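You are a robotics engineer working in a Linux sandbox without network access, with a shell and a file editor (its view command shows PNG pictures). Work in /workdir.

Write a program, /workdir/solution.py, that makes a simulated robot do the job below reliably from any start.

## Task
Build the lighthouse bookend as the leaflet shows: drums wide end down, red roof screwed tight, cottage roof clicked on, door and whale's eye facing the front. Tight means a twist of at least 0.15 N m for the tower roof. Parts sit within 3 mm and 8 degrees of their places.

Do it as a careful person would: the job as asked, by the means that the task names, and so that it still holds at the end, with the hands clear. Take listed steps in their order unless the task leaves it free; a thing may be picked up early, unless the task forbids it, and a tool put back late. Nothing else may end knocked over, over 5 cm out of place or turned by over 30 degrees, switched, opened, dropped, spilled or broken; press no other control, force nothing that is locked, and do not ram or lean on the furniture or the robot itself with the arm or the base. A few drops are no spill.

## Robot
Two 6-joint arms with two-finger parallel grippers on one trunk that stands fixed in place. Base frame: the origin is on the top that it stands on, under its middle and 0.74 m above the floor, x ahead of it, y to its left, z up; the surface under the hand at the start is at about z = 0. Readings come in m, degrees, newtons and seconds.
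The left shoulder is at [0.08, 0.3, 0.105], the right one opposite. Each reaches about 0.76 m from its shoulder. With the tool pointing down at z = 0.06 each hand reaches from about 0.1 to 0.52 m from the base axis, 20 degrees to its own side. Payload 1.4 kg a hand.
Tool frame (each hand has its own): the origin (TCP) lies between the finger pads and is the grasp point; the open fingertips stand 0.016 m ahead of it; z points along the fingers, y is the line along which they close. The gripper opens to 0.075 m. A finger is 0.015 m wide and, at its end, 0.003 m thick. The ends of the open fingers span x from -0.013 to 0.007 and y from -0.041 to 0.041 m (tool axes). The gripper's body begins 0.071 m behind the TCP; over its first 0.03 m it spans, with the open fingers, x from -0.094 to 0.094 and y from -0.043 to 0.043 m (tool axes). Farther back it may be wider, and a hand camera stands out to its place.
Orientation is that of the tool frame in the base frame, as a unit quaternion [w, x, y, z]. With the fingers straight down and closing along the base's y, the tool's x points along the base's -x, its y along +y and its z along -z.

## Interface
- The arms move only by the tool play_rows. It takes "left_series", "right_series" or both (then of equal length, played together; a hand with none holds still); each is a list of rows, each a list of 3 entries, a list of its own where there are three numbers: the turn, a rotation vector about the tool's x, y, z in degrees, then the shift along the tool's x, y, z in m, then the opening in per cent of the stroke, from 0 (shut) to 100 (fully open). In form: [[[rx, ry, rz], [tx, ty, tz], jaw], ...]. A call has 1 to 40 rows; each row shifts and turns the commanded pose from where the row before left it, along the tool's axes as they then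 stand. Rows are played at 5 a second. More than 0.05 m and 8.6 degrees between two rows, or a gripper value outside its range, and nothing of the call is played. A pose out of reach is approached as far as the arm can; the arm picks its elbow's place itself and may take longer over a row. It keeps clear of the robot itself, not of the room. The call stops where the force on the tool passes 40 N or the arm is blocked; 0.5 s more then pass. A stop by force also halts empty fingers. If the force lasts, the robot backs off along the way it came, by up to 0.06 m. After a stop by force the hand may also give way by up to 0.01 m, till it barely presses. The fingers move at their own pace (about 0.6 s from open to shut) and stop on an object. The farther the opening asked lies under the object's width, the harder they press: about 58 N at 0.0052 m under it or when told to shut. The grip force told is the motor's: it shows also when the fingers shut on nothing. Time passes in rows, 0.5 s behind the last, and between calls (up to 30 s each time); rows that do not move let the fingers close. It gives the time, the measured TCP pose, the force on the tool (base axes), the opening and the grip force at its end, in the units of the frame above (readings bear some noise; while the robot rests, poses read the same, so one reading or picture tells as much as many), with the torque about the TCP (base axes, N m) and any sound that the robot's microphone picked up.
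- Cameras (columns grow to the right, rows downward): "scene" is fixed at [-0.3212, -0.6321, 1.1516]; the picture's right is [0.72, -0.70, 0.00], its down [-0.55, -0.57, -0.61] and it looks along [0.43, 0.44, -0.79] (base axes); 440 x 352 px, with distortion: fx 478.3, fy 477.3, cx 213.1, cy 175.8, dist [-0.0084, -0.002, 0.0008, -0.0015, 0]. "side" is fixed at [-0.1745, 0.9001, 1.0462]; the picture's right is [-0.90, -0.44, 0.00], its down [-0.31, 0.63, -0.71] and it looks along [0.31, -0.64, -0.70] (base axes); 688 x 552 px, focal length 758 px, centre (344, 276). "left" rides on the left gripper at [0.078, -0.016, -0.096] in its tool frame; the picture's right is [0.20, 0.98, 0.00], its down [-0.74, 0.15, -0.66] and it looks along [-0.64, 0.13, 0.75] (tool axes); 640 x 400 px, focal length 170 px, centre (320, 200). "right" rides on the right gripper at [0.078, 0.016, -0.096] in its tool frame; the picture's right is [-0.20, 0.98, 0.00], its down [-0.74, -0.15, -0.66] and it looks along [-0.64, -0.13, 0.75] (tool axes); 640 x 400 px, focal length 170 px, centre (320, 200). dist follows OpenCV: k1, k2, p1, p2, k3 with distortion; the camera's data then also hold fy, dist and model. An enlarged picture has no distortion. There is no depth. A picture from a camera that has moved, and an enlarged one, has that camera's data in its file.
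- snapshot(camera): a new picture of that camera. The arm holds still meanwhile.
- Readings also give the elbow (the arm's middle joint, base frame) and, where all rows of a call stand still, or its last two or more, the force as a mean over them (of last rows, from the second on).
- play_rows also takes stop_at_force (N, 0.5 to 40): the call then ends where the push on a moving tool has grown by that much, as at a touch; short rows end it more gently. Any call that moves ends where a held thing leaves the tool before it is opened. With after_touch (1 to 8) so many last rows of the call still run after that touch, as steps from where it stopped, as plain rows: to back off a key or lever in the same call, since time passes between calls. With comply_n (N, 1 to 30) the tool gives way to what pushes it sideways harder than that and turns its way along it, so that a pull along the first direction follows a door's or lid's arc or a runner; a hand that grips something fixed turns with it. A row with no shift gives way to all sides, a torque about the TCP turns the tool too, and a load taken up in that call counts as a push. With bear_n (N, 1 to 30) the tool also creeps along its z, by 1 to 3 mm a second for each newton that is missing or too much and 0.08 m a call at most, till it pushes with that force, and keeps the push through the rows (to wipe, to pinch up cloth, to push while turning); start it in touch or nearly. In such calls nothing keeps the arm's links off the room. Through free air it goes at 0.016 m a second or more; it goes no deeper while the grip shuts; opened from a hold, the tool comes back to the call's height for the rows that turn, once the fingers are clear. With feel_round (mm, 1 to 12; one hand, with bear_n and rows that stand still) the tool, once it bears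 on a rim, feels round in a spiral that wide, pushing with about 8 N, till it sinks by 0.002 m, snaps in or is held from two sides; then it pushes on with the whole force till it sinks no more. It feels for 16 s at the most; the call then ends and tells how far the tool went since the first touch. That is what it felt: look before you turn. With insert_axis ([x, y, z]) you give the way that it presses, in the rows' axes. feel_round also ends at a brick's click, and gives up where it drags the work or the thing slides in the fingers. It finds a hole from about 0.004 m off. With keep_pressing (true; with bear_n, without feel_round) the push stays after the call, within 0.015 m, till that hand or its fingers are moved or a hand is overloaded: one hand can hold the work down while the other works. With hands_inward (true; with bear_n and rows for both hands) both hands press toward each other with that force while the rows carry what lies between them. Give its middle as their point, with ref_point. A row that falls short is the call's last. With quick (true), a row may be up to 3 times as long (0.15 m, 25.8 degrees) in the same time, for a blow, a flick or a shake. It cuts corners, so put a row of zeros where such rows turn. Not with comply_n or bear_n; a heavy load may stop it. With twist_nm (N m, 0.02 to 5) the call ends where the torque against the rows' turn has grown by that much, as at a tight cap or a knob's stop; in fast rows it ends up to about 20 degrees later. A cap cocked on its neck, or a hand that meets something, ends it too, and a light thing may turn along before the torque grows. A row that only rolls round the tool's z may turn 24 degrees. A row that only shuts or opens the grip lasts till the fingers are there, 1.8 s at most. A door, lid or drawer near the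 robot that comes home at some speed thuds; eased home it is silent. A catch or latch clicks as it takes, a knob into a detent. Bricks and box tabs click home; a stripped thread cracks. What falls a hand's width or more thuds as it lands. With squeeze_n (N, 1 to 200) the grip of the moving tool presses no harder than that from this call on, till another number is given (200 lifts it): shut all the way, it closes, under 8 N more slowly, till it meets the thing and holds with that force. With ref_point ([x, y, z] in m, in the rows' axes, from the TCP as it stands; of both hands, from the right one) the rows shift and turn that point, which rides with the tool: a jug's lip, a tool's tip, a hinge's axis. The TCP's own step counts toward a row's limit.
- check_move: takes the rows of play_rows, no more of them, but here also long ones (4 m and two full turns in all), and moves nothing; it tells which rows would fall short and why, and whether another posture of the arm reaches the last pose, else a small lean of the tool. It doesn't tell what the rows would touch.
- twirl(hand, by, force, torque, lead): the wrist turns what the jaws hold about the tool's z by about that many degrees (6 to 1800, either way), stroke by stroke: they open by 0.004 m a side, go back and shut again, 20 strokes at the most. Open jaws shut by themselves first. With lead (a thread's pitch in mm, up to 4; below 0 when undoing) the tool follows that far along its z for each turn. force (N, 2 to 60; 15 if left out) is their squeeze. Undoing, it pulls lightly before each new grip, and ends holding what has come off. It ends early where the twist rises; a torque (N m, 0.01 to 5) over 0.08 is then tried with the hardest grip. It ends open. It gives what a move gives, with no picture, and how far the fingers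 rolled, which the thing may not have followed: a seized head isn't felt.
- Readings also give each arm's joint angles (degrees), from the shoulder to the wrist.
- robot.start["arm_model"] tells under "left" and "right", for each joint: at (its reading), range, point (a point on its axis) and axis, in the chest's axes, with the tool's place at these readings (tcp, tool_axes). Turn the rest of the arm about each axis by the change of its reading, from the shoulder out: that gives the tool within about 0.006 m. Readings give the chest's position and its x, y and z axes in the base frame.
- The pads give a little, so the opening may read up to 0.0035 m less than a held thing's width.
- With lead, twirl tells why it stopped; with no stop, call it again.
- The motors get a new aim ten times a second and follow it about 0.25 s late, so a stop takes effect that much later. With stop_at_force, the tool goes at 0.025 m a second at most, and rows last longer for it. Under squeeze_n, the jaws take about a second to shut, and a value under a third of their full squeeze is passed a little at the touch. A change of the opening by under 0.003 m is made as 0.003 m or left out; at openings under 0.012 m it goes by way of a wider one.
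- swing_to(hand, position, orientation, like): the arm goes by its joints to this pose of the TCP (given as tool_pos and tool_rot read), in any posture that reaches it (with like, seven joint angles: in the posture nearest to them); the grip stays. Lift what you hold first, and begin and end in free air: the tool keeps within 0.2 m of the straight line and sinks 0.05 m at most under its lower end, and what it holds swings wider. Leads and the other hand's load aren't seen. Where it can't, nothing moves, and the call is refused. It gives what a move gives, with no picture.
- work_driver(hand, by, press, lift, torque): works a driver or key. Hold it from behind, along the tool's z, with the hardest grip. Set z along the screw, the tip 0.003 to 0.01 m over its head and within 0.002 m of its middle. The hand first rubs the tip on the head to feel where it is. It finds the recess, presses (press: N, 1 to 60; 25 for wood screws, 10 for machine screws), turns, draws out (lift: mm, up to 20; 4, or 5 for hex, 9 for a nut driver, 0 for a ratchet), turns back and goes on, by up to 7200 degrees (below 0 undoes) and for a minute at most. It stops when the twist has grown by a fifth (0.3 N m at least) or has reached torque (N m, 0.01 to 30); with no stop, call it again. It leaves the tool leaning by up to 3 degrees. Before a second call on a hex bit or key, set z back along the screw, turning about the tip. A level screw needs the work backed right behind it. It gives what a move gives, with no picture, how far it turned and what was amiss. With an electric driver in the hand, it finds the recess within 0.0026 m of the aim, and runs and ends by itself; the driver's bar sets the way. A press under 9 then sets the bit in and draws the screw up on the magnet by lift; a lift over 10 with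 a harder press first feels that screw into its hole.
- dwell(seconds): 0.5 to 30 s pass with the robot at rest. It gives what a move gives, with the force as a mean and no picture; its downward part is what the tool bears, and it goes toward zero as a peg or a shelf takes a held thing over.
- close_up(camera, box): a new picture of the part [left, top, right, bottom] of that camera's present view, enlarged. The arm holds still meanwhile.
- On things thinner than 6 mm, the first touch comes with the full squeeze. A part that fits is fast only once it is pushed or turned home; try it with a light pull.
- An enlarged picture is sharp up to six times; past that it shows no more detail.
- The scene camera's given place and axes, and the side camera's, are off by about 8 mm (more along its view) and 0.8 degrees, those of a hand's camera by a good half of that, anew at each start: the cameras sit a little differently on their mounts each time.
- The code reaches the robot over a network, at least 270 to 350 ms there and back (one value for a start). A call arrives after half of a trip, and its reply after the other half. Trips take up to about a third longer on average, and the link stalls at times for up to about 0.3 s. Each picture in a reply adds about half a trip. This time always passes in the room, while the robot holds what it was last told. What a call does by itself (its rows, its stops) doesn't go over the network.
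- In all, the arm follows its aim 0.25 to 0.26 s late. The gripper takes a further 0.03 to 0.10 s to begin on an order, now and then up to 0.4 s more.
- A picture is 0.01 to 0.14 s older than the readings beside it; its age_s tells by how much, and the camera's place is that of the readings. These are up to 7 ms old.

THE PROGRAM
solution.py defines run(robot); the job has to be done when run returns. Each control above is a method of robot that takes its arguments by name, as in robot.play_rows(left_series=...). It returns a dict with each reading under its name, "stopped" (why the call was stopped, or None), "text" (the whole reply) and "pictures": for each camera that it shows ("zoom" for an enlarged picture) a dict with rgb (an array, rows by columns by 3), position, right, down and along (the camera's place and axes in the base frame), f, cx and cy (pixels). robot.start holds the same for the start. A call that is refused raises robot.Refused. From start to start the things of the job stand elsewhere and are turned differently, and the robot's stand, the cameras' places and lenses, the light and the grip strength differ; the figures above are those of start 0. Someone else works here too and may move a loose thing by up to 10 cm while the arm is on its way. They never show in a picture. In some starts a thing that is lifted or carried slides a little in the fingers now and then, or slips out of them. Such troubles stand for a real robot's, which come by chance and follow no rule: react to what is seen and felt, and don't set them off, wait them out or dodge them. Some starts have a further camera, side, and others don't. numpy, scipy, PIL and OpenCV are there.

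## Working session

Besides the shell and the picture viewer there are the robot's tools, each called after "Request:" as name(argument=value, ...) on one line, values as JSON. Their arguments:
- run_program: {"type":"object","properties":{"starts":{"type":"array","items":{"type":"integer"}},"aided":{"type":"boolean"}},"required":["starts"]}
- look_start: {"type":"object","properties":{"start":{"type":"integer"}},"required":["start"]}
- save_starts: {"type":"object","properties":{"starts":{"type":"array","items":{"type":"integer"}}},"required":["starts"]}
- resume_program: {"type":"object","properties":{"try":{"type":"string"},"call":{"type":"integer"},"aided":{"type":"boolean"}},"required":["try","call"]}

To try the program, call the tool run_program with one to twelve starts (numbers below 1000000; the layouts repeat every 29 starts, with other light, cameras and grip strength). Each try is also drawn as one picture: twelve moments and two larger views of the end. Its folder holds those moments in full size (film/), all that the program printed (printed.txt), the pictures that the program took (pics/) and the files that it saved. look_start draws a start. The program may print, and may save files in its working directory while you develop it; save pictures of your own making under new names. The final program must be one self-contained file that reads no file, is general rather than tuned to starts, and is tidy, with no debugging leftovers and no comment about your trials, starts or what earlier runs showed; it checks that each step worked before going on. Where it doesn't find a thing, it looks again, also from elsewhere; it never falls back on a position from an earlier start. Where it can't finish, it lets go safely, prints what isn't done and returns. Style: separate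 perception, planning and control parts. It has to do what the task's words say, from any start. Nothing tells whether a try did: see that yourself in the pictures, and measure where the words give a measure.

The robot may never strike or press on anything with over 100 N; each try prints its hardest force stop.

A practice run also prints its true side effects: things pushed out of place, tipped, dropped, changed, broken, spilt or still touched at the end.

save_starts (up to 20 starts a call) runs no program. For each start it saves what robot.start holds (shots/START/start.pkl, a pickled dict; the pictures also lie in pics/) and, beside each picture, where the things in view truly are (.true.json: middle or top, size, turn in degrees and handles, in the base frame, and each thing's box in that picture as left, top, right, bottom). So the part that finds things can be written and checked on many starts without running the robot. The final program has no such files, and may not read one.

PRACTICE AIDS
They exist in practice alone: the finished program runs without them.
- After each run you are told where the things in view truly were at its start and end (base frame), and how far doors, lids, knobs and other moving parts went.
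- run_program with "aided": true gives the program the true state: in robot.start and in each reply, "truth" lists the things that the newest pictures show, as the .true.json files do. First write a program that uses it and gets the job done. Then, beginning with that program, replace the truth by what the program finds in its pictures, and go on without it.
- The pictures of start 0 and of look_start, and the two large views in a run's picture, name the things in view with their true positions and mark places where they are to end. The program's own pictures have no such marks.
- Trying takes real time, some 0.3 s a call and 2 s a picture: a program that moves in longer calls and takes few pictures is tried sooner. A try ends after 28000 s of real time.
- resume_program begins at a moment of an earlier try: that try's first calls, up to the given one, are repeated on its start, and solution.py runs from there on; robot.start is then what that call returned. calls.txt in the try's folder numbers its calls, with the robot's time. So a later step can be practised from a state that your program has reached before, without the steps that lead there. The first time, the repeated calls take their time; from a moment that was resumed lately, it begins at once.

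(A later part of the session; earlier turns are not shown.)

```bash
cd /workdir && wc -l src/*.py && cat src/job.py
```

```text
   174 src/arm.py
    35 src/arm0.py
    83 src/calib.py
    75 src/dev.py
   454 src/job.py
   111 src/kin.py
    30 src/log.py
   329 src/plan.py
    12 src/resume.py
   357 src/scene.py
   128 src/shapes.py
   105 src/solid.py
   273 src/vis.py
  2166 total
from arm import *
from itertools import islice

SURVEY = [(-50, 0), (-35, -90), (0, 0), (35, 90), (55, 0)]
SQUEEZE, FULL_SQUEEZE = 30, 200
TWIST = 0.28


class Job:
    """Takes the steps of the leaflet one by one, and checks each."""

    def __init__(self, robot):
        self.robot = robot
        self.scene = Scene()
        self.planner = Planner(self.scene)
        self.arms = {hand: Arm(robot, hand, self.scene) for hand in HANDS}
        self.mounted = set()
        self.lost_at = {}
        self.attempt = None
        self.tight = False

    # Getting about

    def move(self, arm, goal):
        for route in islice(self.planner.routes(arm.hand, arm.joints, goal, arm.gap), 8):
            if arm.can_travel(route):
                return arm.travel(route)
        raise Setback('the arm finds no way')

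    def park(self, arm):
        if np.abs(arm.joints - PARKED[arm.hand]).max() > 0.2:
            self.move(arm, PARKED[arm.hand])

    def go(self, arm, goal):
        """Takes the hand to a posture by a clear route; the other arm makes room first."""
        for other in self.arms.values():
            if other is not arm:
                self.park(other)
        self.move(arm, goal)

    def approach(self, arm, T):
        """Goes to a pose. Near the base it first looks from above whether the base is still where it was."""
        goal, before = ik(arm.hand, T), self.scene.poses[BASE]
        if goal is None:
            raise Setback('a pose is out of reach')
        if np.linalg.norm(T[:2, 3] - before[:2, 3]) < 0.3 and T[2, 3] < ROD_TOP:
            self.go(arm, self.planner.overlook(arm.hand, goal))
            view = arm.view()
            if view.shows(inv(view.camera) @ before, DECK * UP):
                self.scene.find_base(view)
            if pose_gap(before, self.scene.poses[BASE]) > 0.015:
                return False
        self.go(arm, goal)
        return True

    # Looking

    def look_round(self, arm):
        """Looks for the base and all loose parts from where the hand is. Gives the base's fit, if it was seen."""
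        scene, view = self.scene, arm.view()
        if arm.hand not in self.mounted and scene.calibrate_fingers(view):
            self.mounted.add(arm.hand)
        fit = scene.find_base(view)
        log('survey', arm.hand, arm.hand in self.mounted, fit and fit.quality, np.degrees(arm.offsets))  # DEV
        if arm.hand in scene.calibrated:
            held = [part for part, _ in scene.held.values()]
            scene.find_parts(view, [part for part in PARTS if part not in scene.seated + held])
            scene.ground.see(view)
        return fit

    def survey(self):
        """Raises both hands and looks all over the table with each."""
        for arm in self.arms.values():
            heading = arm.joints[0]
            arm.line(pose(tool_rot(heading, 0.5), arm.tool[:3, 3] + rot_z(heading) @ [-0.03, 0, 0.12]), 0.02)
            arm.travel([PARKED[arm.hand]])
        for arm in self.arms.values():
            postures = survey_postures(arm.hand, SURVEY)
            spare = survey_postures(arm.hand, [(-75, 45), (-75, -45), (-25, 45), (-25, -45), (15, -45)])
            while postures:
                arm.travel([postures[0]])
                self.look_round(arm)
                if arm.hand in self.scene.calibrated:
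                    postures.pop(0)
                elif spare:
                    postures = postures[1:2] + [spare.pop(0)] + postures[2:] + postures[:1]
                else:
                    break
            arm.travel([PARKED[arm.hand]])
        log('found', np.array([self.scene.merit.get(p, 0) for p in PARTS]), len(self.scene.unsure))  # DEV
        if BASE not in self.scene.poses:
            raise Setback('the base is nowhere to be seen')

    def tour(self, postures):
        """Takes the empty hands to these postures in turn, and gives each arm as it has got there."""
        for hand, q in postures:
            arm = self.arms[hand]
            if hand not in self.scene.held:
                arm.jaw = 100.0
            try:
                self.go(arm, q)
            except Setback:
                continue
            yield arm

    def hunt(self, part, place=None):
        """Looks for a part or the base from more and more places, until it is found."""
        scene = self.scene
        log('HUNT', part.name, place)  # DEV
        near = [] if place is None else self.planner.vantages(place)[:4]
        for arm in self.tour(near * (part is not BASE) + [(hand, q) for hand in HANDS for q in survey_postures(hand, SURVEY)]):
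            base = self.look_round(arm)
            if base if part is BASE else part in scene.poses and part not in scene.unsure:
                return
        raise Setback(f'the {part.name} is nowhere to be seen')

    def measure(self, arm, part, turn):
        """Looks at the held part and the base in one picture. Gives the tool's pose that seats it, and how far off it is."""
        scene, view = self.scene, arm.view()
        picture = scene.see_held(view)
        if picture is None:
            raise Setback(f'the {part.name} is not seen in the fingers')
        fit = scene.find_base(view, [picture])
        keep('base', view.last, [(built_shape(tuple(scene.seated)), view.basefit.T)], view.own())  # DEV
        if fit is None:
            log('  no base', view.basefit.quality)  # DEV
            raise Setback('the base is not in sight')
        seat, grasp = view.camera @ fit.T @ part.seat, scene.held[arm.hand][1]
        miss = inv(seat) @ view.camera @ view.tool @ grasp
        turn = pose(rot_z(turn if part.turns else yaw_of(miss)))
        log('  aim', fit.quality, mm(miss @ inv(turn)), 'entry %.0f' % (threading_height(part) * 1e3), tru('base'), tru(part.name))  # DEV
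        return seat @ turn @ inv(grasp), miss @ inv(turn)

    # Taking and setting down

    def hold_on(self, arm, part):
        if arm.gap < 0.6 * min(width for width in part.widths if width):
            raise Setback(f'the {part.name} has slipped from the fingers')

    def come_over(self, part):
        """Brings a hand over the part and has a close look; plans anew where the part is not as it was. Gives the leg."""
        scene = self.scene
        for _ in range(6):
            if part not in scene.poses or part in scene.unsure:
                self.hunt(part, scene.poses[part][:3, 3] if part in scene.poses else self.lost_at.get(part))
            before, leg = scene.poses[part], self.planner.next_leg(part)
            if leg is None:
                self.lost_at[part] = before[:3, 3]
                scene.forget(part)
                raise Setback(f'the {part.name} cannot be reached')
            arm, grip = self.arms[leg.grasp.hand], grip_pose(part, *leg.grasp[1:])
            log('PICK', part.name, leg.grasp.hand, round(np.degrees(leg.grasp.lean)), leg.grasp.step, leg.cost)  # DEV
            self.attempt = (arm.hand, before @ grip)
            arm.jaw = 100 * opening(part, leg.grasp.step) / OPEN
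            if not self.approach(arm, raised(before @ grip, LIFT)):
                continue
            view = arm.view()
            if not scene.find_again(part, view, 0.035):
                self.lost_at[part] = before[:3, 3]
                scene.forget(part)
                scene.find_parts(view, [part])
                continue
            scene.ground.see(view)
            T, gap = scene.poses[part] @ grip, opening(part, leg.grasp.step)
            cost = self.planner.cost(self.planner.space_at(part, scene.poses[part], False), arm.hand, part, T, gap, False)
            if part not in scene.unsure and pose_gap(before, scene.poses[part]) < 0.04 and cost < leg.cost + 0.7:
                if arm.can_travel([ik(arm.hand, raised(T, height)) for height in (LIFT, LIFT / 2, 0.0)]):
                    return leg
                self.planner.failed.append((arm.hand, T))
        raise Setback(f'no hand gets over the {part.name}')

    def take(self, part, grasp):
        """Grips the part under the hand and lifts it."""
        scene, arm, grip = self.scene, self.arms[grasp.hand], grip_pose(part, *grasp[1:])
        clear = part.height - part.tips + 0.006
        for _ in range(3):
            before = scene.poses[part]
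            arm.line(raised(before @ grip, clear), rest=1)
            if not scene.find_again(part, arm.view(), 0.008):
                raise Setback(f'the {part.name} is no longer under the hand')
            if pose_gap(raised(scene.poses[part] @ grip, clear), arm.tool) < 0.006:
                break
        goal = scene.poses[part] @ grip
        arm.line(raised(goal, clear - 0.002))
        short = arm.settle(goal, 0.0013)
        log('  at part', short * 1e3, mm(inv(goal) @ arm.tool), np.array(arm.read('ft_force')))  # DEV
        if short > 0.006:
            raise Setback(f'the fingers do not get down beside the {part.name}')
        arm.grip(0, squeeze_n=SQUEEZE)
        log('  gripped', arm.gap * 1e3, arm.read('gripper_force'), mm(inv(goal) @ arm.tool))  # DEV
        if abs(arm.gap + 0.001 - part.width(grasp.step * STEP)) > 0.004:
            raise Setback(f'the fingers did not close on the {part.name} as they should')
        scene.held[arm.hand] = (part, inv(arm.tool) @ scene.poses[part])
        scene.forget(part)
        arm.line(raised(goal, LIFT), 0.008)
        self.hold_on(arm, part)
        if scene.see_held(arm.view()) is None:
            raise Setback(f'the {part.name} is not seen in the fingers')

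    def let_go(self, arm, rise):
        """Opens the fingers a little and draws the hand straight up."""
        arm.grip(arm.gap + 0.011)
        self.scene.held.pop(arm.hand, None)
        arm.rise(rise)

    def set_down(self, arm, part, goal):
        """Stands the held part on the table."""
        scene = self.scene
        self.attempt = (arm.hand, goal @ inv(scene.held[arm.hand][1]))
        if not self.approach(arm, raised(self.attempt[1], LIFT)):
            raise Setback('the base does not stay in its place')
        self.hold_on(arm, part)
        scene.see_held(arm.view())
        T = goal @ inv(scene.held[arm.hand][1])
        arm.line(raised(T, 0.015), 0.008)
        arm.line(raised(T, -0.004), 0.003, rest=1)
        arm.relax()
        self.hold_on(arm, part)
        place = arm.tool @ scene.held[arm.hand][1]
        log('  set down', mm(inv(goal) @ place))  # DEV
        self.let_go(arm, LIFT)
        scene.poses[part] = upright(*place[:3, 3], yaw_of(place) if part.turns else 0.0)
        scene.find_again(part, arm.view(), 0.015)

    # Building

    def come_to_seat(self, arm, part):
        """Brings the held part over its seat. Gives how it is turned there, or None where this grip won't do."""
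        scene, entry = self.scene, threading_height(part)
        for _ in range(4):
            before, seat = scene.poses[BASE], self.planner.seat(part)
            cost, goal = self.planner.best_turn(arm.hand, seat, arm.gap + 0.019, True)
            log('PUT', cost)  # DEV
            if cost > 6:
                return None
            self.attempt = (arm.hand, goal @ inv(scene.held[arm.hand][1]))
            if self.approach(arm, raised(self.attempt[1], entry + HOVER)):
                self.hold_on(arm, part)
                turn = yaw_of(inv(seat) @ goal)
                aim, _ = self.measure(arm, part, turn)
                if pose_gap(before, scene.poses[BASE]) < 0.02 and pose_gap(aim, self.attempt[1]) < 0.025:
                    return turn, aim
        raise Setback('the base does not stay in its place')

    def insert(self, arm, part, turn, aim):
        """Lowers the held part onto its seat; where it bears on a rim, lifts it, mends the aim and tries again."""
        entry, offset, arm.clicks = threading_height(part), np.zeros(3), 0
        arm.line(raised(aim, entry + 0.008), 0.006, rest=1)
        for attempt in range(9):
            aim, miss = self.measure(arm, part, turn)
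            aligned = np.linalg.norm(miss[:2, 3] - offset[:2]) < 0.0007 and pose_gap(pose(miss[:3, :3]), np.eye(4)) < 0.004
            if attempt and (miss[2, 3] < entry - 0.0025 or aligned):
                if (self.push_home if part.turns else self.slide_down)(arm, part, turn, aim, miss):
                    return
                offset = 0.0008 * rot_z(2.4 * attempt)[:, 0]
                aim, _ = self.measure(arm, part, turn)
            aim[:2, 3] += (arm.aim[:3, 3] - arm.tool[:3, 3] + self.scene.poses[BASE][:3, :3] @ offset)[:2]
            arm.line(raised(arm.aim, aim[2, 3] + entry + 0.007 - arm.aim[2, 3]), 0.006)
            arm.line(raised(aim, entry + 0.007), 0.004)
            arm.line(raised(aim, entry - 0.006), 0.003, rest=1)
            self.hold_on(arm, part)
        raise Setback(f'the {part.name} does not go onto its seat')

    def push_home(self, arm, part, turn, aim, miss):
        """Presses the whale, the cottage or its roof home, harder each time. Tells whether it went."""
        arm.grip(0, squeeze_n=FULL_SQUEEZE)
        for force in (6, 22, 28, 30) if part is COTTAGE_ROOF else (8, 16, 24):
            if force > 10 and miss[2, 3] > threading_height(part) - 0.002:
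                break
            if force > 10 or miss[2, 3] > 0.002:
                arm.press(force)
                aim, miss = self.measure(arm, part, turn)
            if miss[2, 3] < 0.0012 + 0.001 * bool(arm.clicks) and (arm.clicks or part is not COTTAGE_ROOF):
                return True
        return False

    def slide_down(self, arm, part, turn, aim, miss):
        """Takes a part of the tower down the rod as far as the hand can follow. Tells whether it is on the rod."""
        entry = threading_height(part)
        if miss[2, 3] > entry - 0.0025:
            arm.line(raised(arm.aim, -0.005), 0.003, rest=1)
            aim, miss = self.measure(arm, part, turn)
            if miss[2, 3] > entry - 0.0025:
                return False
        if part in RINGS:
            arm.line(raised(aim, release_height(part, aim)), 0.005, rest=1)
        return True

    def sits(self, part, view):
        """Tells whether this view shows the part on its seat, the right way round."""
        off = self.scene.off_seat(part, view)
        if off is None:
            return False
        slack = 0.006 if part is TOWER_ROOF and not self.tight else 0.0022
        turned = part.turns and abs(yaw_of(off)) > 0.12
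        return bool(np.linalg.norm(off[:2, 3]) < 0.0027 and -0.0025 < off[2, 3] < slack and off[2, 2] > 0.99 and not turned)

    def confirm(self, arm, part):
        """Checks, from several sides if need be, that a part that was let go sits on its seat."""
        sits = self.sits(part, arm.view())
        if part in RINGS:
            arm.rise(ROD_TOP + 0.025 - arm.aim[2, 3])
        place = self.planner.seat(part)[:3, 3]
        if not (sits or any(self.sits(part, other.view()) for other in self.tour(self.planner.vantages(place)[:4]))):
            self.lost_at[part] = place
            raise Setback(f'the {part.name} is not on its seat')
        self.scene.seated.append(part)
        self.scene.set_base(self.scene.poses[BASE])

    def build_in(self, part):
        """One go at getting a part onto its seat, or onto a spot from which that can be done."""
        if not self.scene.held:
            leg = self.come_over(part)
            self.take(part, leg.grasp)
            if np.linalg.norm(leg.goal[:3, 3] - self.planner.seat(part)[:3, 3]) > 0.03:
                return self.set_down(self.arms[leg.grasp.hand], part, leg.goal)
        arm = self.arms[next(iter(self.scene.held))]
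        plan = self.come_to_seat(arm, part)
        if plan is None:
            return self.put_by(arm)
        self.insert(arm, part, *plan)
        self.let_go(arm, 0.03)
        self.confirm(arm, part)

    def put_by(self, arm):
        """Sets down what the hand holds on a free spot."""
        part, _ = self.scene.held[arm.hand]
        goal = self.planner.resting_place(arm.hand, arm.gap + 0.011)
        if goal is None:
            raise Setback(f'there is no place to set the {part.name} down')
        self.set_down(arm, part, goal)

    def tighten(self):
        """Screws the roof down stroke by stroke, till it sits on the lantern and takes the twist twice running."""
        scene, part = self.scene, TOWER_ROOF
        cost, grasp, sweep = self.planner.stroke(self.planner.seat(part))
        log('SCREW', cost, grasp, np.degrees(sweep))  # DEV
        if cost == np.inf:
            raise Setback('no hand can turn the tower roof')
        arm, grip, before = self.arms[grasp.hand], grip_pose(part, *grasp[1:]), scene.poses[BASE]
        self.attempt = (arm.hand, self.planner.seat(part) @ grip)
        arm.jaw = 100 * opening(part, 0) / OPEN
        self.go(arm, ik(arm.hand, raised(self.attempt[1], HOVER + 0.01)))
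        stops = 0
        for stroke in range(int(5 * 2 * np.pi / sweep) + 4):
            view = arm.view()
            off = scene.off_seat(part, view)
            if off is None or pose_gap(before, scene.poses[BASE]) > 0.02:
                raise Setback('the tower roof is not where it was')
            if stops >= 2:
                break
            axis = (view.camera @ view.base @ part.seat @ off)[:3, 3]
            goal = upright(*axis, yaw_of(self.planner.seat(part))) @ grip
            if stroke == 0:
                arm.line(raised(goal, 0.03))
            arm.settle(goal, 0.0012)
            arm.grip(0, squeeze_n=FULL_SQUEEZE)
            if abs(arm.gap + 0.001 - part.width(0)) > 0.004:
                raise Setback('the fingers did not close on the tower roof as they should')
            start = arm.aim
            arm.line(raised(start, -0.002))
            free = arm.swivel(axis, -sweep, 0.09, twist_nm=TWIST)
            stops = stops + 1 if not free and 'torque' in str(arm.reply['stopped']) else 0
            turned = (yaw_of(start @ inv(arm.aim)) + 1) % (2 * np.pi) - 1
            log('  stroke', free, np.degrees(turned), np.array(arm.read('torque')), extra(arm.reply))  # DEV
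            arm.grip(0.046)
            arm.swivel(axis, turned, 0.13)
        arm.rise(0.04)
        self.tight = stops >= 2 and off[2, 3] < 0.001
        if not self.tight:
            raise Setback('the tower roof is not tight')

    def review(self):
        """Looks over the island once more; a part that is no longer on its seat has to be put on again."""
        doubtful = [WHALE, COTTAGE, COTTAGE_ROOF]
        for arm in self.tour(self.planner.vantages(self.planner.seat(COTTAGE_ROOF)[:3, 3])[:6]):
            view = arm.view()
            doubtful = [part for part in doubtful if not self.sits(part, view)]
            if not doubtful:
                return
        for part in doubtful:
            self.lost_at[part] = self.planner.seat(part)[:3, 3]
            self.scene.seated.remove(part)
            self.scene.forget(part)
        raise Setback(f'the {doubtful[0].name} is no longer on its seat')

    # Setbacks and the whole

    def recover(self):
        """Takes the hands out of the work, and finds out what they still hold and where the base is."""
        scene = self.scene
        if self.attempt:
            self.planner.failed.append(self.attempt)
        self.attempt = None
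        for arm in self.arms.values():
            part, _ = scene.held.get(arm.hand, (None, None))
            if part is None and arm.jaw == 0:
                arm.grip(arm.gap + 0.011)
            by_rod = np.linalg.norm(arm.tool[:2, 3] - self.planner.seat(TOWER_ROOF)[:2, 3]) < 0.05
            arm.rise((ROD_TOP + 0.035 if by_rod else 0.1) - arm.tool[2, 3])
            if part and (arm.gap < 0.004 or scene.see_held(arm.view()) is None):
                log('LOST', part.name, arm.gap, tru(part.name))  # DEV
                self.lost_at[part] = at_height(arm.tool[:2, 3], 0.0)
                del scene.held[arm.hand]
                arm.grip(OPEN)

    def remaining(self):
        return [part for part in PARTS if part not in self.scene.seated]

    def work(self):
        """Does the next open step again and again, till all is done or one step has failed too often."""
        goes = {}
        while True:
            step = (self.remaining() + ['tighten'] * (not self.tight) + ['review'])[0]
            goes[step] = goes.get(step, 0) + 1
            try:
                if step == 'review':
                    return self.review()
                self.tighten() if step == 'tighten' else self.build_in(step)
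            except Setback as why:
                log('SETBACK', why)  # DEV
                print('setback:', why)  # DEV
                if goes[step] >= 7:
                    raise
                self.recover()

    def finish(self):
        """Sets down what is still held and takes the hands clear."""
        if BASE in self.scene.poses:
            for arm in self.arms.values():
                for _ in range(3):
                    try:
                        if self.attempt:
                            self.recover()
                        if arm.hand in self.scene.held:
                            self.put_by(arm)
                        self.park(arm)
                        break
                    except Setback as why:
                        print(why)


def run(robot):
    robot = Spy(robot)  # DEV
    job = Job(robot)
    try:
        job.survey()
        job.work()
        job.attempt = None
    except (Setback, robot.Refused) as why:
        print('Stopped:', why)
    job.finish()
    undone = [f'the {part.name} is not in place' for part in job.remaining()] + ['the tower roof is not tight'] * (not job.tight)
    print('Not done: ' + '; '.join(undone) if undone else 'The bookend is built.')
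```

```bash
cd /workdir && cat src/arm.py src/plan.py
```

```text
from plan import *
from log import *  # DEV


def between(A, B, share):
    return pose(A[:3, :3] @ rot(share * rotvec(A[:3, :3].T @ B[:3, :3])), A[:3, 3] + share * (B[:3, 3] - A[:3, 3]))


class Setback(Exception):
    """A step did not work out and has to be planned anew."""


class Arm:
    """One arm. Its methods take true poses and joint angles; the calibration turns them into the robot's readings."""

    def __init__(self, robot, hand, scene):
        self.robot, self.hand, self.scene = robot, hand, scene
        self.reply = robot.start
        self.command = self.reading
        self.trust = 8
        self.jaw = 100.0
        self.clicks = 0

    def read(self, name):
        return self.reply[f'{self.hand}_{name}']

    @property
    def reading(self):
        return pose(from_quat(self.read('tool_rot')), self.read('tool_pos'))

    @property
    def gap(self):
        return self.read('gripper_width')

    @property
    def offsets(self):
        return self.scene.calibration.offsets(self.hand)

    def joints_at(self, reading):
        q = ik(self.hand, reading)
        return (to_canon(self.hand, self.read('joint angles')) if q is None else q) + self.offsets

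    @property
    def joints(self):
        return self.joints_at(self.reading)

    @property
    def tool(self):
        return fk(self.hand, self.joints)

    @property
    def aim(self):
        """The true pose that the arm is told to hold."""
        return fk(self.hand, self.joints_at(self.command))

    def view(self):
        return View(self.robot, self.hand, self.gap, self.scene)

    def rows(self, path):
        poses = [self.command] + [fk(self.hand, q - self.offsets) for q in path]
        steps = [twist(inv(A) @ B) for A, B in zip(poses, poses[1:])]
        return [[np.degrees(step[:3]).tolist(), step[3:].tolist(), self.jaw] for step in steps], poses[-1]

    def send(self, rows, **options):
        self.reply = self.robot.play_rows(**{f'{self.hand}_series': rows}, **options)
        self.clicks += any(sound in str(self.reply.get('heard')) for sound in ('snap', 'click'))

    def play(self, path, **options):
        """Plays one row for each posture of the path. Tells whether all were played."""
        for first in range(0, len(path), 40):
            rows, self.command = self.rows(path[first:first + 40])
            self.send(rows, **options)
            cut = self.reply['stopped'] or any('out of reach' in key for key in self.reply)
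            if cut and 'stop_at_force' not in options: log('   stop', self.reply['stopped'], [(k, self.reply[k]) for k in self.reply if 'out of reach' in k])  # DEV
            if cut or 'bear_n' in options:
                self.command, self.trust = self.reading, 0
            if cut:
                return False
        return True

    def recall(self):
        """The robot's own aim is lost after a stop; in free air the readings tell where it lies."""
        self.trust = min(self.trust + 1, 8)
        self.command = between(self.command, self.reading, 1 / self.trust)

    def paced(self, route):
        """One posture for each row on the way through these postures, starting and ending gently."""
        route = np.array([self.joints_at(self.command), *route])
        fine = np.vstack([np.linspace(a, b, 30, endpoint=False) for a, b in zip(route, route[1:])] + [route[-1]])
        poses = [fk(self.hand, q) for q in fine]
        steps = np.array([twist(inv(A) @ B) for A, B in zip(poses, poses[1:])]).reshape(-1, 2, 3)
        run = np.append(0, np.cumsum((np.linalg.norm(steps, axis=2) / [0.13, 0.04]).max(1) + 1e-9))
        pace = np.concatenate([[0.3, 0.65], np.ones(int(max(run[-1] - 1.2, 0))), [0.65, 0.35, 0.15, 0.05]])
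        at = np.cumsum(pace) / pace.sum() * run[-1]
        return list(np.array([np.interp(at, run, joint) for joint in fine.T]).T)

    def can_travel(self, route):
        """Asks the robot whether it would go through these postures."""
        path = self.paced(route)
        rows, _ = self.rows(path[::-(len(path) // 40 + 1)][::-1])
        try:
            text = self.robot.check_move(**{f'{self.hand}_series': rows})['text']
        except self.robot.Refused:
            return False
        if 'fall short' in text: log('   check', text[:150])  # DEV
        return 'fall short' not in text

    def travel(self, route):
        if not self.play(self.paced(route)):
            raise Setback('the arm did not get through')
        self.recall()

    def trace(self, poses, **options):
        path = [ik(self.hand, T) for T in poses]
        if any(margin(q) < -0.1 for q in path):
            raise Setback('a pose is out of reach')
        return self.play(path, **options)

    def line(self, goal, step=0.012, rest=0, **options):
        """Goes straight to a pose, by `step` metres a row, and stands still for `rest` rows."""
        start = self.aim
        change = twist(inv(start) @ goal)
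        count = int(max(np.linalg.norm(change[:3]) / min(0.12, 8 * step), np.linalg.norm(change[3:]) / step)) + 1
        return self.trace([between(start, goal, k / count) for k in range(1, count + 1)] + [goal] * rest, **options)

    def settle(self, goal, tolerance):
        """Goes to a pose nearby, and makes up for what the soft joints leave short. Gives what is still missing."""
        self.line(goal, 0.006, rest=1)
        for _ in range(3):
            short = goal[:3, 3] - self.tool[:3, 3]
            if not tolerance < np.linalg.norm(short) < 0.008:
                break
            self.line(pose(self.aim[:3, :3], self.aim[:3, 3] + 0.6 * short), rest=1)
        return float(np.linalg.norm(goal[:3, 3] - self.tool[:3, 3]))

    def swivel(self, axis, angle, step, **options):
        """Turns the hand about the upright line through a point, by `step` radians a row."""
        start, count = self.aim, int(abs(angle) / step) + 1
        turns = [pose(None, axis) @ pose(rot_z(angle * k / count)) @ pose(None, -axis) for k in range(1, count + 1)]
        return self.trace([turn @ start for turn in turns], **options)

    def rise(self, height):
        """Goes straight up by this much, or as far as the arm reaches."""
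        while height > 0.005 and margin(ik(self.hand, raised(self.aim, height))) < 0.03:
            height -= 0.005
        if height > 0.005:
            self.line(raised(self.aim, height), 0.008)
            self.recall()

    def grip(self, gap, **options):
        self.jaw = float(np.clip(100 * gap / OPEN, 0, 100))
        self.send([[[0, 0, 0], [0, 0, 0], self.jaw]], **options)

    def press(self, force):
        """Bears straight down with this force, and then takes the push off."""
        down = (-self.tool[2, :3]).tolist()
        self.play([self.joints_at(self.command)] * int(4 + force / 3), bear_n=force, insert_axis=down)
        log('   pressed', force, np.array(self.read('ft_force')))  # DEV
        self.relax()

    def relax(self):
        """Takes the push off a hand that bears on something: a stop by force draws the arm's aim back to the hand."""
        for _ in range(3):
            if not self.line(raised(self.aim, -0.006), 0.001, stop_at_force=0.5):
                break
        self.command, self.trust = self.reading, 0
        for _ in range(12):
            if self.read('ft_force')[2] < 8 or self.reading[2, 3] > self.command[2, 3] + 0.002:
                break
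            held_at = self.command
            log('   still pushing', np.array(self.read('ft_force')))  # DEV
            self.line(raised(self.aim, 0.005), 0.003)
            self.command = held_at
        self.command = self.reading
from scene import *
from collections import namedtuple
from heapq import heappop, heappush
from itertools import product
from operator import itemgetter
from scipy.spatial import cKDTree

STEPS = 24
STEP = 2 * np.pi / STEPS
LEANS = np.radians(np.arange(-35, 41, 5))
PAD = np.array([0, 0, 0.010])
TRAVEL = np.radians([0, -25, 10, 84, 0, 0])
PARKED = {'left': TRAVEL + [1.05, 0, 0, 0, 0, 0], 'right': TRAVEL - [1.05, 0, 0, 0, 0, 0]}
RESTING = {hand: chain(other, PARKED[other])[0][:2] for hand, other in (HANDS, HANDS[::-1])}
OPEN, LIFT, HOVER = 0.075, 0.05, 0.025

Grasp = namedtuple('Grasp', 'hand lean step')
Leg = namedtuple('Leg', 'cost grasp goal')


def raised(T, height):
    return pose(T[:3, :3], T[:3, 3] + height * UP)


def grip_pose(part, lean, step):
    """The tool's pose in the part's frame, with the pads on the part's axis."""
    R = tool_rot(step * STEP, lean)
    drop = -((finger_shape(0).points - PAD) @ R[2]).min()
    return pose(R, (part.tips + drop) * UP - R @ PAD)


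def opening(part, step):
    return min(OPEN, part.width(step * STEP) + 0.019)


def threading_height(part):
    """How far above its seat a part is clear of what it is to go on or in."""
    if part in (*RINGS, TOWER_ROOF):
        return ROD_TOP - part.seat[2, 3]
    return {WHALE: 0.012, COTTAGE: 0.011, COTTAGE_ROOF: 0.0065}[part]


def release_height(part, T):
    """How far above its seat a part is let go, which the tool at T would seat: the rod must stay short of the palm."""
    return max(0.0, ROD_TOP - T[2, 3] - 0.054 / max(-T[2, 2], 0.5)) if part in RINGS else 0.0


class Body:
    """Convex solids, for distances to points."""

    def __init__(self, solids):
        self.planes = np.vstack([solid.planes for solid in solids]).astype(np.float32)
        self.firsts = np.cumsum([0] + [len(solid.planes) for solid in solids[:-1]])
        self.points = np.vstack([solid.points for solid in solids])
        self.low, self.high = self.points.min(0) - 0.04, self.points.max(0) + 0.04

    def distance(self, T, points):
        """The least distance of the points from the body at pose T, up to 0.04 m."""
        local = (points - T[:3, 3]) @ T[:3, :3]
        local = local[((local > self.low) & (local < self.high)).all(1)].astype(np.float32)
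        if not len(local):
            return 0.04
        heights = self.planes[:, :3] @ local.T + self.planes[:, 3:]
        return min(0.04, min(part.max(0).min() for part in np.split(heights, self.firsts[1:])))


@lru_cache(maxsize=None)
def hand_body(hand, gap_mm):
    y = -0.018 if hand == 'left' else 0.018
    stalk = [(x + dx, b + dy, z + dz) for x, b, z in ((-0.017, 0, -0.124), (0.085, y, -0.105))
             for dx, dy, dz in ((0, 0.005, 0.005), (0, -0.005, 0.005), (0, 0.005, -0.005), (0, -0.005, -0.005))]
    return Body([*finger_shape(gap_mm).solids, box((-0.096, 0.007), (-0.043, 0.043), (-0.095, -0.064), 'black'),
                 lathe([(0.032, -0.23), (0.032, -0.09)], 'black', (-0.044, 0), 8), Solid(stalk, 'black'),
                 box((0.072, 0.098), (y - 0.014, y + 0.014), (-0.119, -0.091), 'black')])


@lru_cache(maxsize=None)
def part_body(part):
    return Body([Solid(part.shape.points, 'plain', edges=False) if part.turns
                 else lathe([(part.radius, 0), (part.radius, part.height)], 'plain', sides=12)])


@lru_cache(maxsize=None)
def skin(part):
    """Points all over a part's surface, about 5 mm apart."""
    points = []
    for solid in part.shape.solids:
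        low, high = solid.points.min(0), solid.points.max(0)
        if (high - low).min() > 0.001:
            grid = np.meshgrid(*[np.linspace(a, b, int((b - a) / 0.006) + 2) for a, b in zip(low, high)])
            grid = np.stack(grid, -1).reshape(-1, 3)
            heights = grid @ solid.planes[:, :3].T + solid.planes[:, 3]
            height, face = heights.max(1), heights.argmax(1)
            points.append((grid - height[:, None] * solid.planes[face, :3])[np.abs(height) < 0.003])
    return np.vstack(points)


def segment_distance(points, a, b):
    run = np.subtract(b, a)
    offset = points - a
    return np.linalg.norm(offset - np.clip(offset @ run / (run @ run), 0, 1)[:, None] * run, axis=1).min()


class Space:
    """What a hand has to keep clear of: the known things but the given ones, the ground and the robot itself."""

    def __init__(self, scene, but=()):
        self.calibration = scene.calibration
        heights = scene.ground.heights()
        cells = at_height(GROUND, heights)
        self.rims = cells[(heights > 0) & (heights < 0.015)]
        self.things = np.vstack([cells[::2, ::2][heights[::2, ::2] >= 0.015],
                                 *[apply(T, skin(part)) for part, T in scene.poses.items() if part not in but]])

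    def around(self, place, radius=0.26):
        near = copy(self)
        near.things, near.rims = (points[np.linalg.norm(points[:, :2] - place[:2], axis=1) < radius]
                                  for points in (self.things, self.rims))
        return near

    def strain(self, hand, q):
        """A cost for joints near their limits and for a hand near the robot itself; inf where the arm can't go."""
        slack = -1.0 if q is None else margin(q - self.calibration.offsets(hand))
        if slack < 0.04 or q[2] < -1.15:
            return np.inf
        (shoulder, elbow, _, _), T = chain(hand, q)
        points = apply(T, hand_body(hand, 66).points)
        own = min(*[segment_distance(points, root * [1, 1, 0], root + 0.02 * UP) - 0.068 for root in ROOT.values()],
                  segment_distance(points, shoulder, elbow) - 0.055, segment_distance(points, [0, 0, 0], UP) - 0.078,
                  segment_distance(points, *RESTING[hand]) - 0.07)
        if own < 0:
            return np.inf
        return max(0, 1 - slack / 0.2) ** 2 + 2.5 * max(0, 1 - own / 0.035) ** 2 + max(0, -0.75 - q[2]) * 2

    def clearance(self, hand, T, gap, held=None):
        clear = hand_body(hand, round(gap / MM)).distance(T, self.things)
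        return min(clear, part_body(held[0]).distance(T @ held[1], self.things)) if held else clear

    def cost(self, hand, T, gap, rise):
        """A cost for working with the hand at this pose and up to `rise` above it."""
        cost = 0.0
        for height in (rise, 0.0):
            cost = max(cost, self.strain(hand, ik(hand, raised(T, height))))
            if cost == np.inf:
                return cost
        body = hand_body(hand, round(gap / MM))
        clear = min(self.clearance(hand, raised(T, height), gap) for height in (0.0, rise / 2, rise))
        behind = apply(T, body.points[body.points[:, 2] < -0.03])[:, 2].min() - 0.008
        if min(clear, behind) < 0.002:
            return np.inf
        rims = max(0.0, body.distance(T, self.rims))
        return cost + 3 * max(0, 1 - min(clear, behind) / 0.018) ** 2 + 2 * max(0, 1 - rims / 0.01) ** 2


def posture_cost(hand, T):
    """Prefers a slight lean, with the hand in line with its arm."""
    turn = np.arctan2(*(T[:2, 3] - ROOT[hand][:2])[::-1]) - yaw_of(T) + np.pi
    return 0.6 * (-T[2, 0] - 0.2) ** 2 + 0.08 * (1 - np.cos(turn))


class Planner:
    """Chooses how each part is taken, carried and set down."""

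    def __init__(self, scene):
        self.scene = scene
        self.failed = []

    def space_at(self, part, P, on_base):
        """The things round a part at pose P. On the rod, the rod and the tower belong to the work."""
        if not on_base or part.turns:
            return Space(self.scene, but=[part]).around(P[:3, 3])
        space = Space(self.scene, but=[part, BASE, *RINGS]).around(P[:3, 3])
        space.things = np.vstack([space.things, apply(self.scene.poses[BASE], skin(BASE)[skin(BASE)[:, 0] < -0.09])])
        return space

    def cost(self, space, hand, part, T, gap, on_base):
        """The cost of taking or setting down a part with the tool at T."""
        low = release_height(part, T) if on_base else 0.0
        top = threading_height(part) + HOVER if on_base else LIFT
        return (space.cost(hand, raised(T, low), gap - 0.008 * on_base, top - low) + posture_cost(hand, T)
                + sum(3 * np.exp(-(pose_gap(F, T) / 0.018) ** 2) for who, F in self.failed if who == hand))

    def costs(self, part, P, on_base, any_way=False):
        """For a part at pose P, the cost of each hand, lean and heading."""
        table, space = np.full((len(HANDS), len(LEANS), STEPS), np.inf), self.space_at(part, P, on_base)
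        for h, l, step in np.ndindex(table.shape):
            if HANDS[h] in self.scene.calibrated and (any_way or part.width(step * STEP)):
                gap = opening(part, 0 if any_way else step)
                table[h, l, step] = self.cost(space, HANDS[h], part, P @ grip_pose(part, LEANS[l], step), gap, on_base)
        return table

    def best_turn(self, hand, P, gap, on_base, any_way=False):
        """The cheapest way round to set the held part down at P: its cost and the part's pose."""
        part, grasp = self.scene.held[hand]
        space = self.space_at(part, P, on_base)
        goals = [P @ pose(rot_z(step * STEP)) for step in (range(STEPS) if any_way else part.symmetry(STEPS))]
        return min(((self.cost(space, hand, part, goal @ inv(grasp), gap, on_base), goal) for goal in goals), key=itemgetter(0))

    def spots(self, part):
        """Free places, well apart and within reach, where a part may be set down on its way."""
        room, level = self.scene.ground.room()
        taken = np.vstack([apply(T, skin(other))[::7, :2] for other, T in self.scene.poses.items() if other is not part])
        room = np.minimum(room, cKDTree(taken).query(GROUND)[0])
        reach = np.array([np.linalg.norm(GROUND - ROOT[hand][:2], axis=2) for hand in HANDS])
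        found = []
        for badness in (np.abs(reach - 0.33).max(0), np.abs(reach[0] - 0.33), np.abs(reach[1] - 0.33)):
            score = np.where((room > part.radius + 0.012) & (GROUND[..., 0] > 0.13), np.minimum(room, 0.07) - 0.25 * badness, -1)
            for _ in range(3):
                for spot in found:
                    score[np.linalg.norm(GROUND - spot[:2], axis=2) < 0.07] = -1
                cell = np.unravel_index(score.argmax(), score.shape)
                if score[cell] > -1:
                    found.append(np.array([*GROUND[cell], level[cell]]))
        return found

    def seat(self, part):
        return self.scene.poses[BASE] @ part.seat

    def next_leg(self, part):
        """The best way to take the part now, and where to: its seat, or a spot from which the seat can be reached."""
        P, seat = self.scene.poses[part], self.seat(part)
        take, put = self.costs(part, P, False), self.costs(part, seat, True)
        best = best_leg(take, put, seat, part.symmetry(STEPS))
        if best.cost > 2.0:
            ways = np.array([0.0 if part.width(step * STEP) else np.inf for step in range(STEPS)])
            for spot in self.spots(part):
                stop = self.costs(part, pose(None, spot), False, any_way=True)
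                for turn in range(STEPS if part.turns else 1):
                    there = np.roll(stop, -turn, 2) + ways
                    first = best_leg(take, there, upright(*spot, turn * STEP), part.symmetry(STEPS))
                    cost = first.cost + best_leg(there, put, seat, part.symmetry(STEPS)).cost + 1.2
                    if cost < best.cost:
                        best = first._replace(cost=cost)
        return best if best.cost < np.inf else None

    def resting_place(self, hand, gap):
        """Where to set down a held part that cannot be put on its seat with this grip, or None."""
        part, _ = self.scene.held[hand]
        options = [self.best_turn(hand, pose(None, spot), gap, False, any_way=True) for spot in self.spots(part)]
        cost, goal = min(options, key=itemgetter(0), default=(np.inf, None))
        return goal if cost < np.inf else None

    def overlook(self, hand, q):
        """A posture on the way to q in which the hand is still higher than all on the table."""
        for share in np.linspace(0, 1, 11):
            if apply(fk(hand, drawn(q, share)), hand_body(hand, 66).points)[:, 2].min() > ROD_TOP + 0.04:
                break
        return drawn(q, share)

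    def vantages(self, place):
        """Hands and postures that show a place from near by and from several sides, the easiest first."""
        space, found = Space(self.scene), []
        for hand, step in product(self.scene.calibrated, range(0, STEPS, 3)):
            poses = [pose(tool_rot(step * STEP, lean), place + rot_z(step * STEP) @ [0.02, 0, height])
                     for lean in (0.0, 0.25, 0.5) for height in (0.1, 0.19)]
            found.append(min(((space.cost(hand, T, OPEN, 0.01) + posture_cost(hand, T) + T[2, 3], hand, ik(hand, T))
                              for T in poses), key=itemgetter(0)))
        return [(hand, q) for cost, hand, q in sorted(found, key=itemgetter(0)) if cost < 1.0]

    def stroke(self, P):
        """The best hand and lean for screwing the roof at P, with the widest sweep of headings that it can make."""
        table = self.costs(TOWER_ROOF, P, True)
        options = []
        for h, l, first in np.ndindex(table.shape):
            for count in range(4, 11):
                worst = table[h, l, np.arange(first, first + count + 1) % STEPS].max()
                options.append((worst + 6 / count, Grasp(HANDS[h], LEANS[l], first + count), count * STEP))
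        return min(options, key=itemgetter(0))

    def routes(self, hand, start, goal, gap):
        """Ways from one posture to another, more or less drawn up towards the travel posture; the best first."""
        space, held = Space(self.scene), self.scene.held.get(hand)

        def room(q):
            (_, _, forearm, wrist), T = chain(hand, q)
            arm = min(0.04, segment_distance(space.things, forearm, wrist) - 0.04)
            return min(space.clearance(hand, T, gap, held), arm, T[2, 3] - 0.02) - 0.02 * (space.strain(hand, q) == np.inf)

        def lifted(q, height):
            higher = ik(hand, raised(fk(hand, q), height))
            return q if margin(higher) < 0.1 else higher

        def exits(q):
            return [[q], *[[q, lifted(q, 0.04), drawn(lifted(q, 0.04), share)] for share in (0.0, 0.5, 1.0)]]

        def crowding(route):
            cost, along, total = 0.0, 0.0, route_length(route)
            for a, b in zip(route, route[1:]):
                length = route_length([a, b])
                for share in np.linspace(0, 1, int(length / 0.02) + 2)[1:]:
                    here = along + share * length
                    needed = min(0.03, ends[0] + 0.15 * here, ends[1] + 0.15 * (total - here)) - 0.002
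                    cost += 300 * max(0.0, needed - room(a + share * (b - a)))
                along += length
            return cost

        ends, routes = (room(start), room(goal)), [out + back[::-1] for out in exits(start) for back in exits(goal)]
        queue = sorted((route_length(route), k, False) for k, route in enumerate(routes))
        while queue:
            cost, k, weighed = heappop(queue)
            if weighed:
                yield routes[k][1:]
            else:
                heappush(queue, (cost + crowding(routes[k]), k, True))


def survey_postures(hand, turns):
    """Travel postures for these azimuths and rolls of the left arm (degrees), mirrored for the right one."""
    return [TRAVEL + np.radians([azimuth, 0, 0, 0, 0, roll]) * (1 if hand == 'left' else -1) for azimuth, roll in turns]


def drawn(q, share):
    """A posture drawn up by this share towards the travel posture."""
    return q + share * (TRAVEL - q) * [0, 1, 1, 1, 1, 0]


def pose_gap(A, B):
    return float(np.linalg.norm(twist(inv(A) @ B) * [0.1, 0.1, 0.1, 1, 1, 1]))


def route_length(route):
    return float(np.linalg.norm(np.diff(route, axis=0) * [0.35, 0.35, 0.3, 0.2, 0.2, 0.1], axis=1).sum())


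def best_leg(take, put, goal, shifts):
    """The cheapest pair of taking and putting with one hand and lean; `shifts` are the part's equivalent turns."""
    total = np.array([take + np.roll(put, -shift, 2) for shift in shifts])
    s, h, l, step = np.unravel_index(total.argmin(), total.shape)
    return Leg(total.min(), Grasp(HANDS[h], LEANS[l], int(step)), goal @ pose(rot_z(shifts[s] * STEP)))
```

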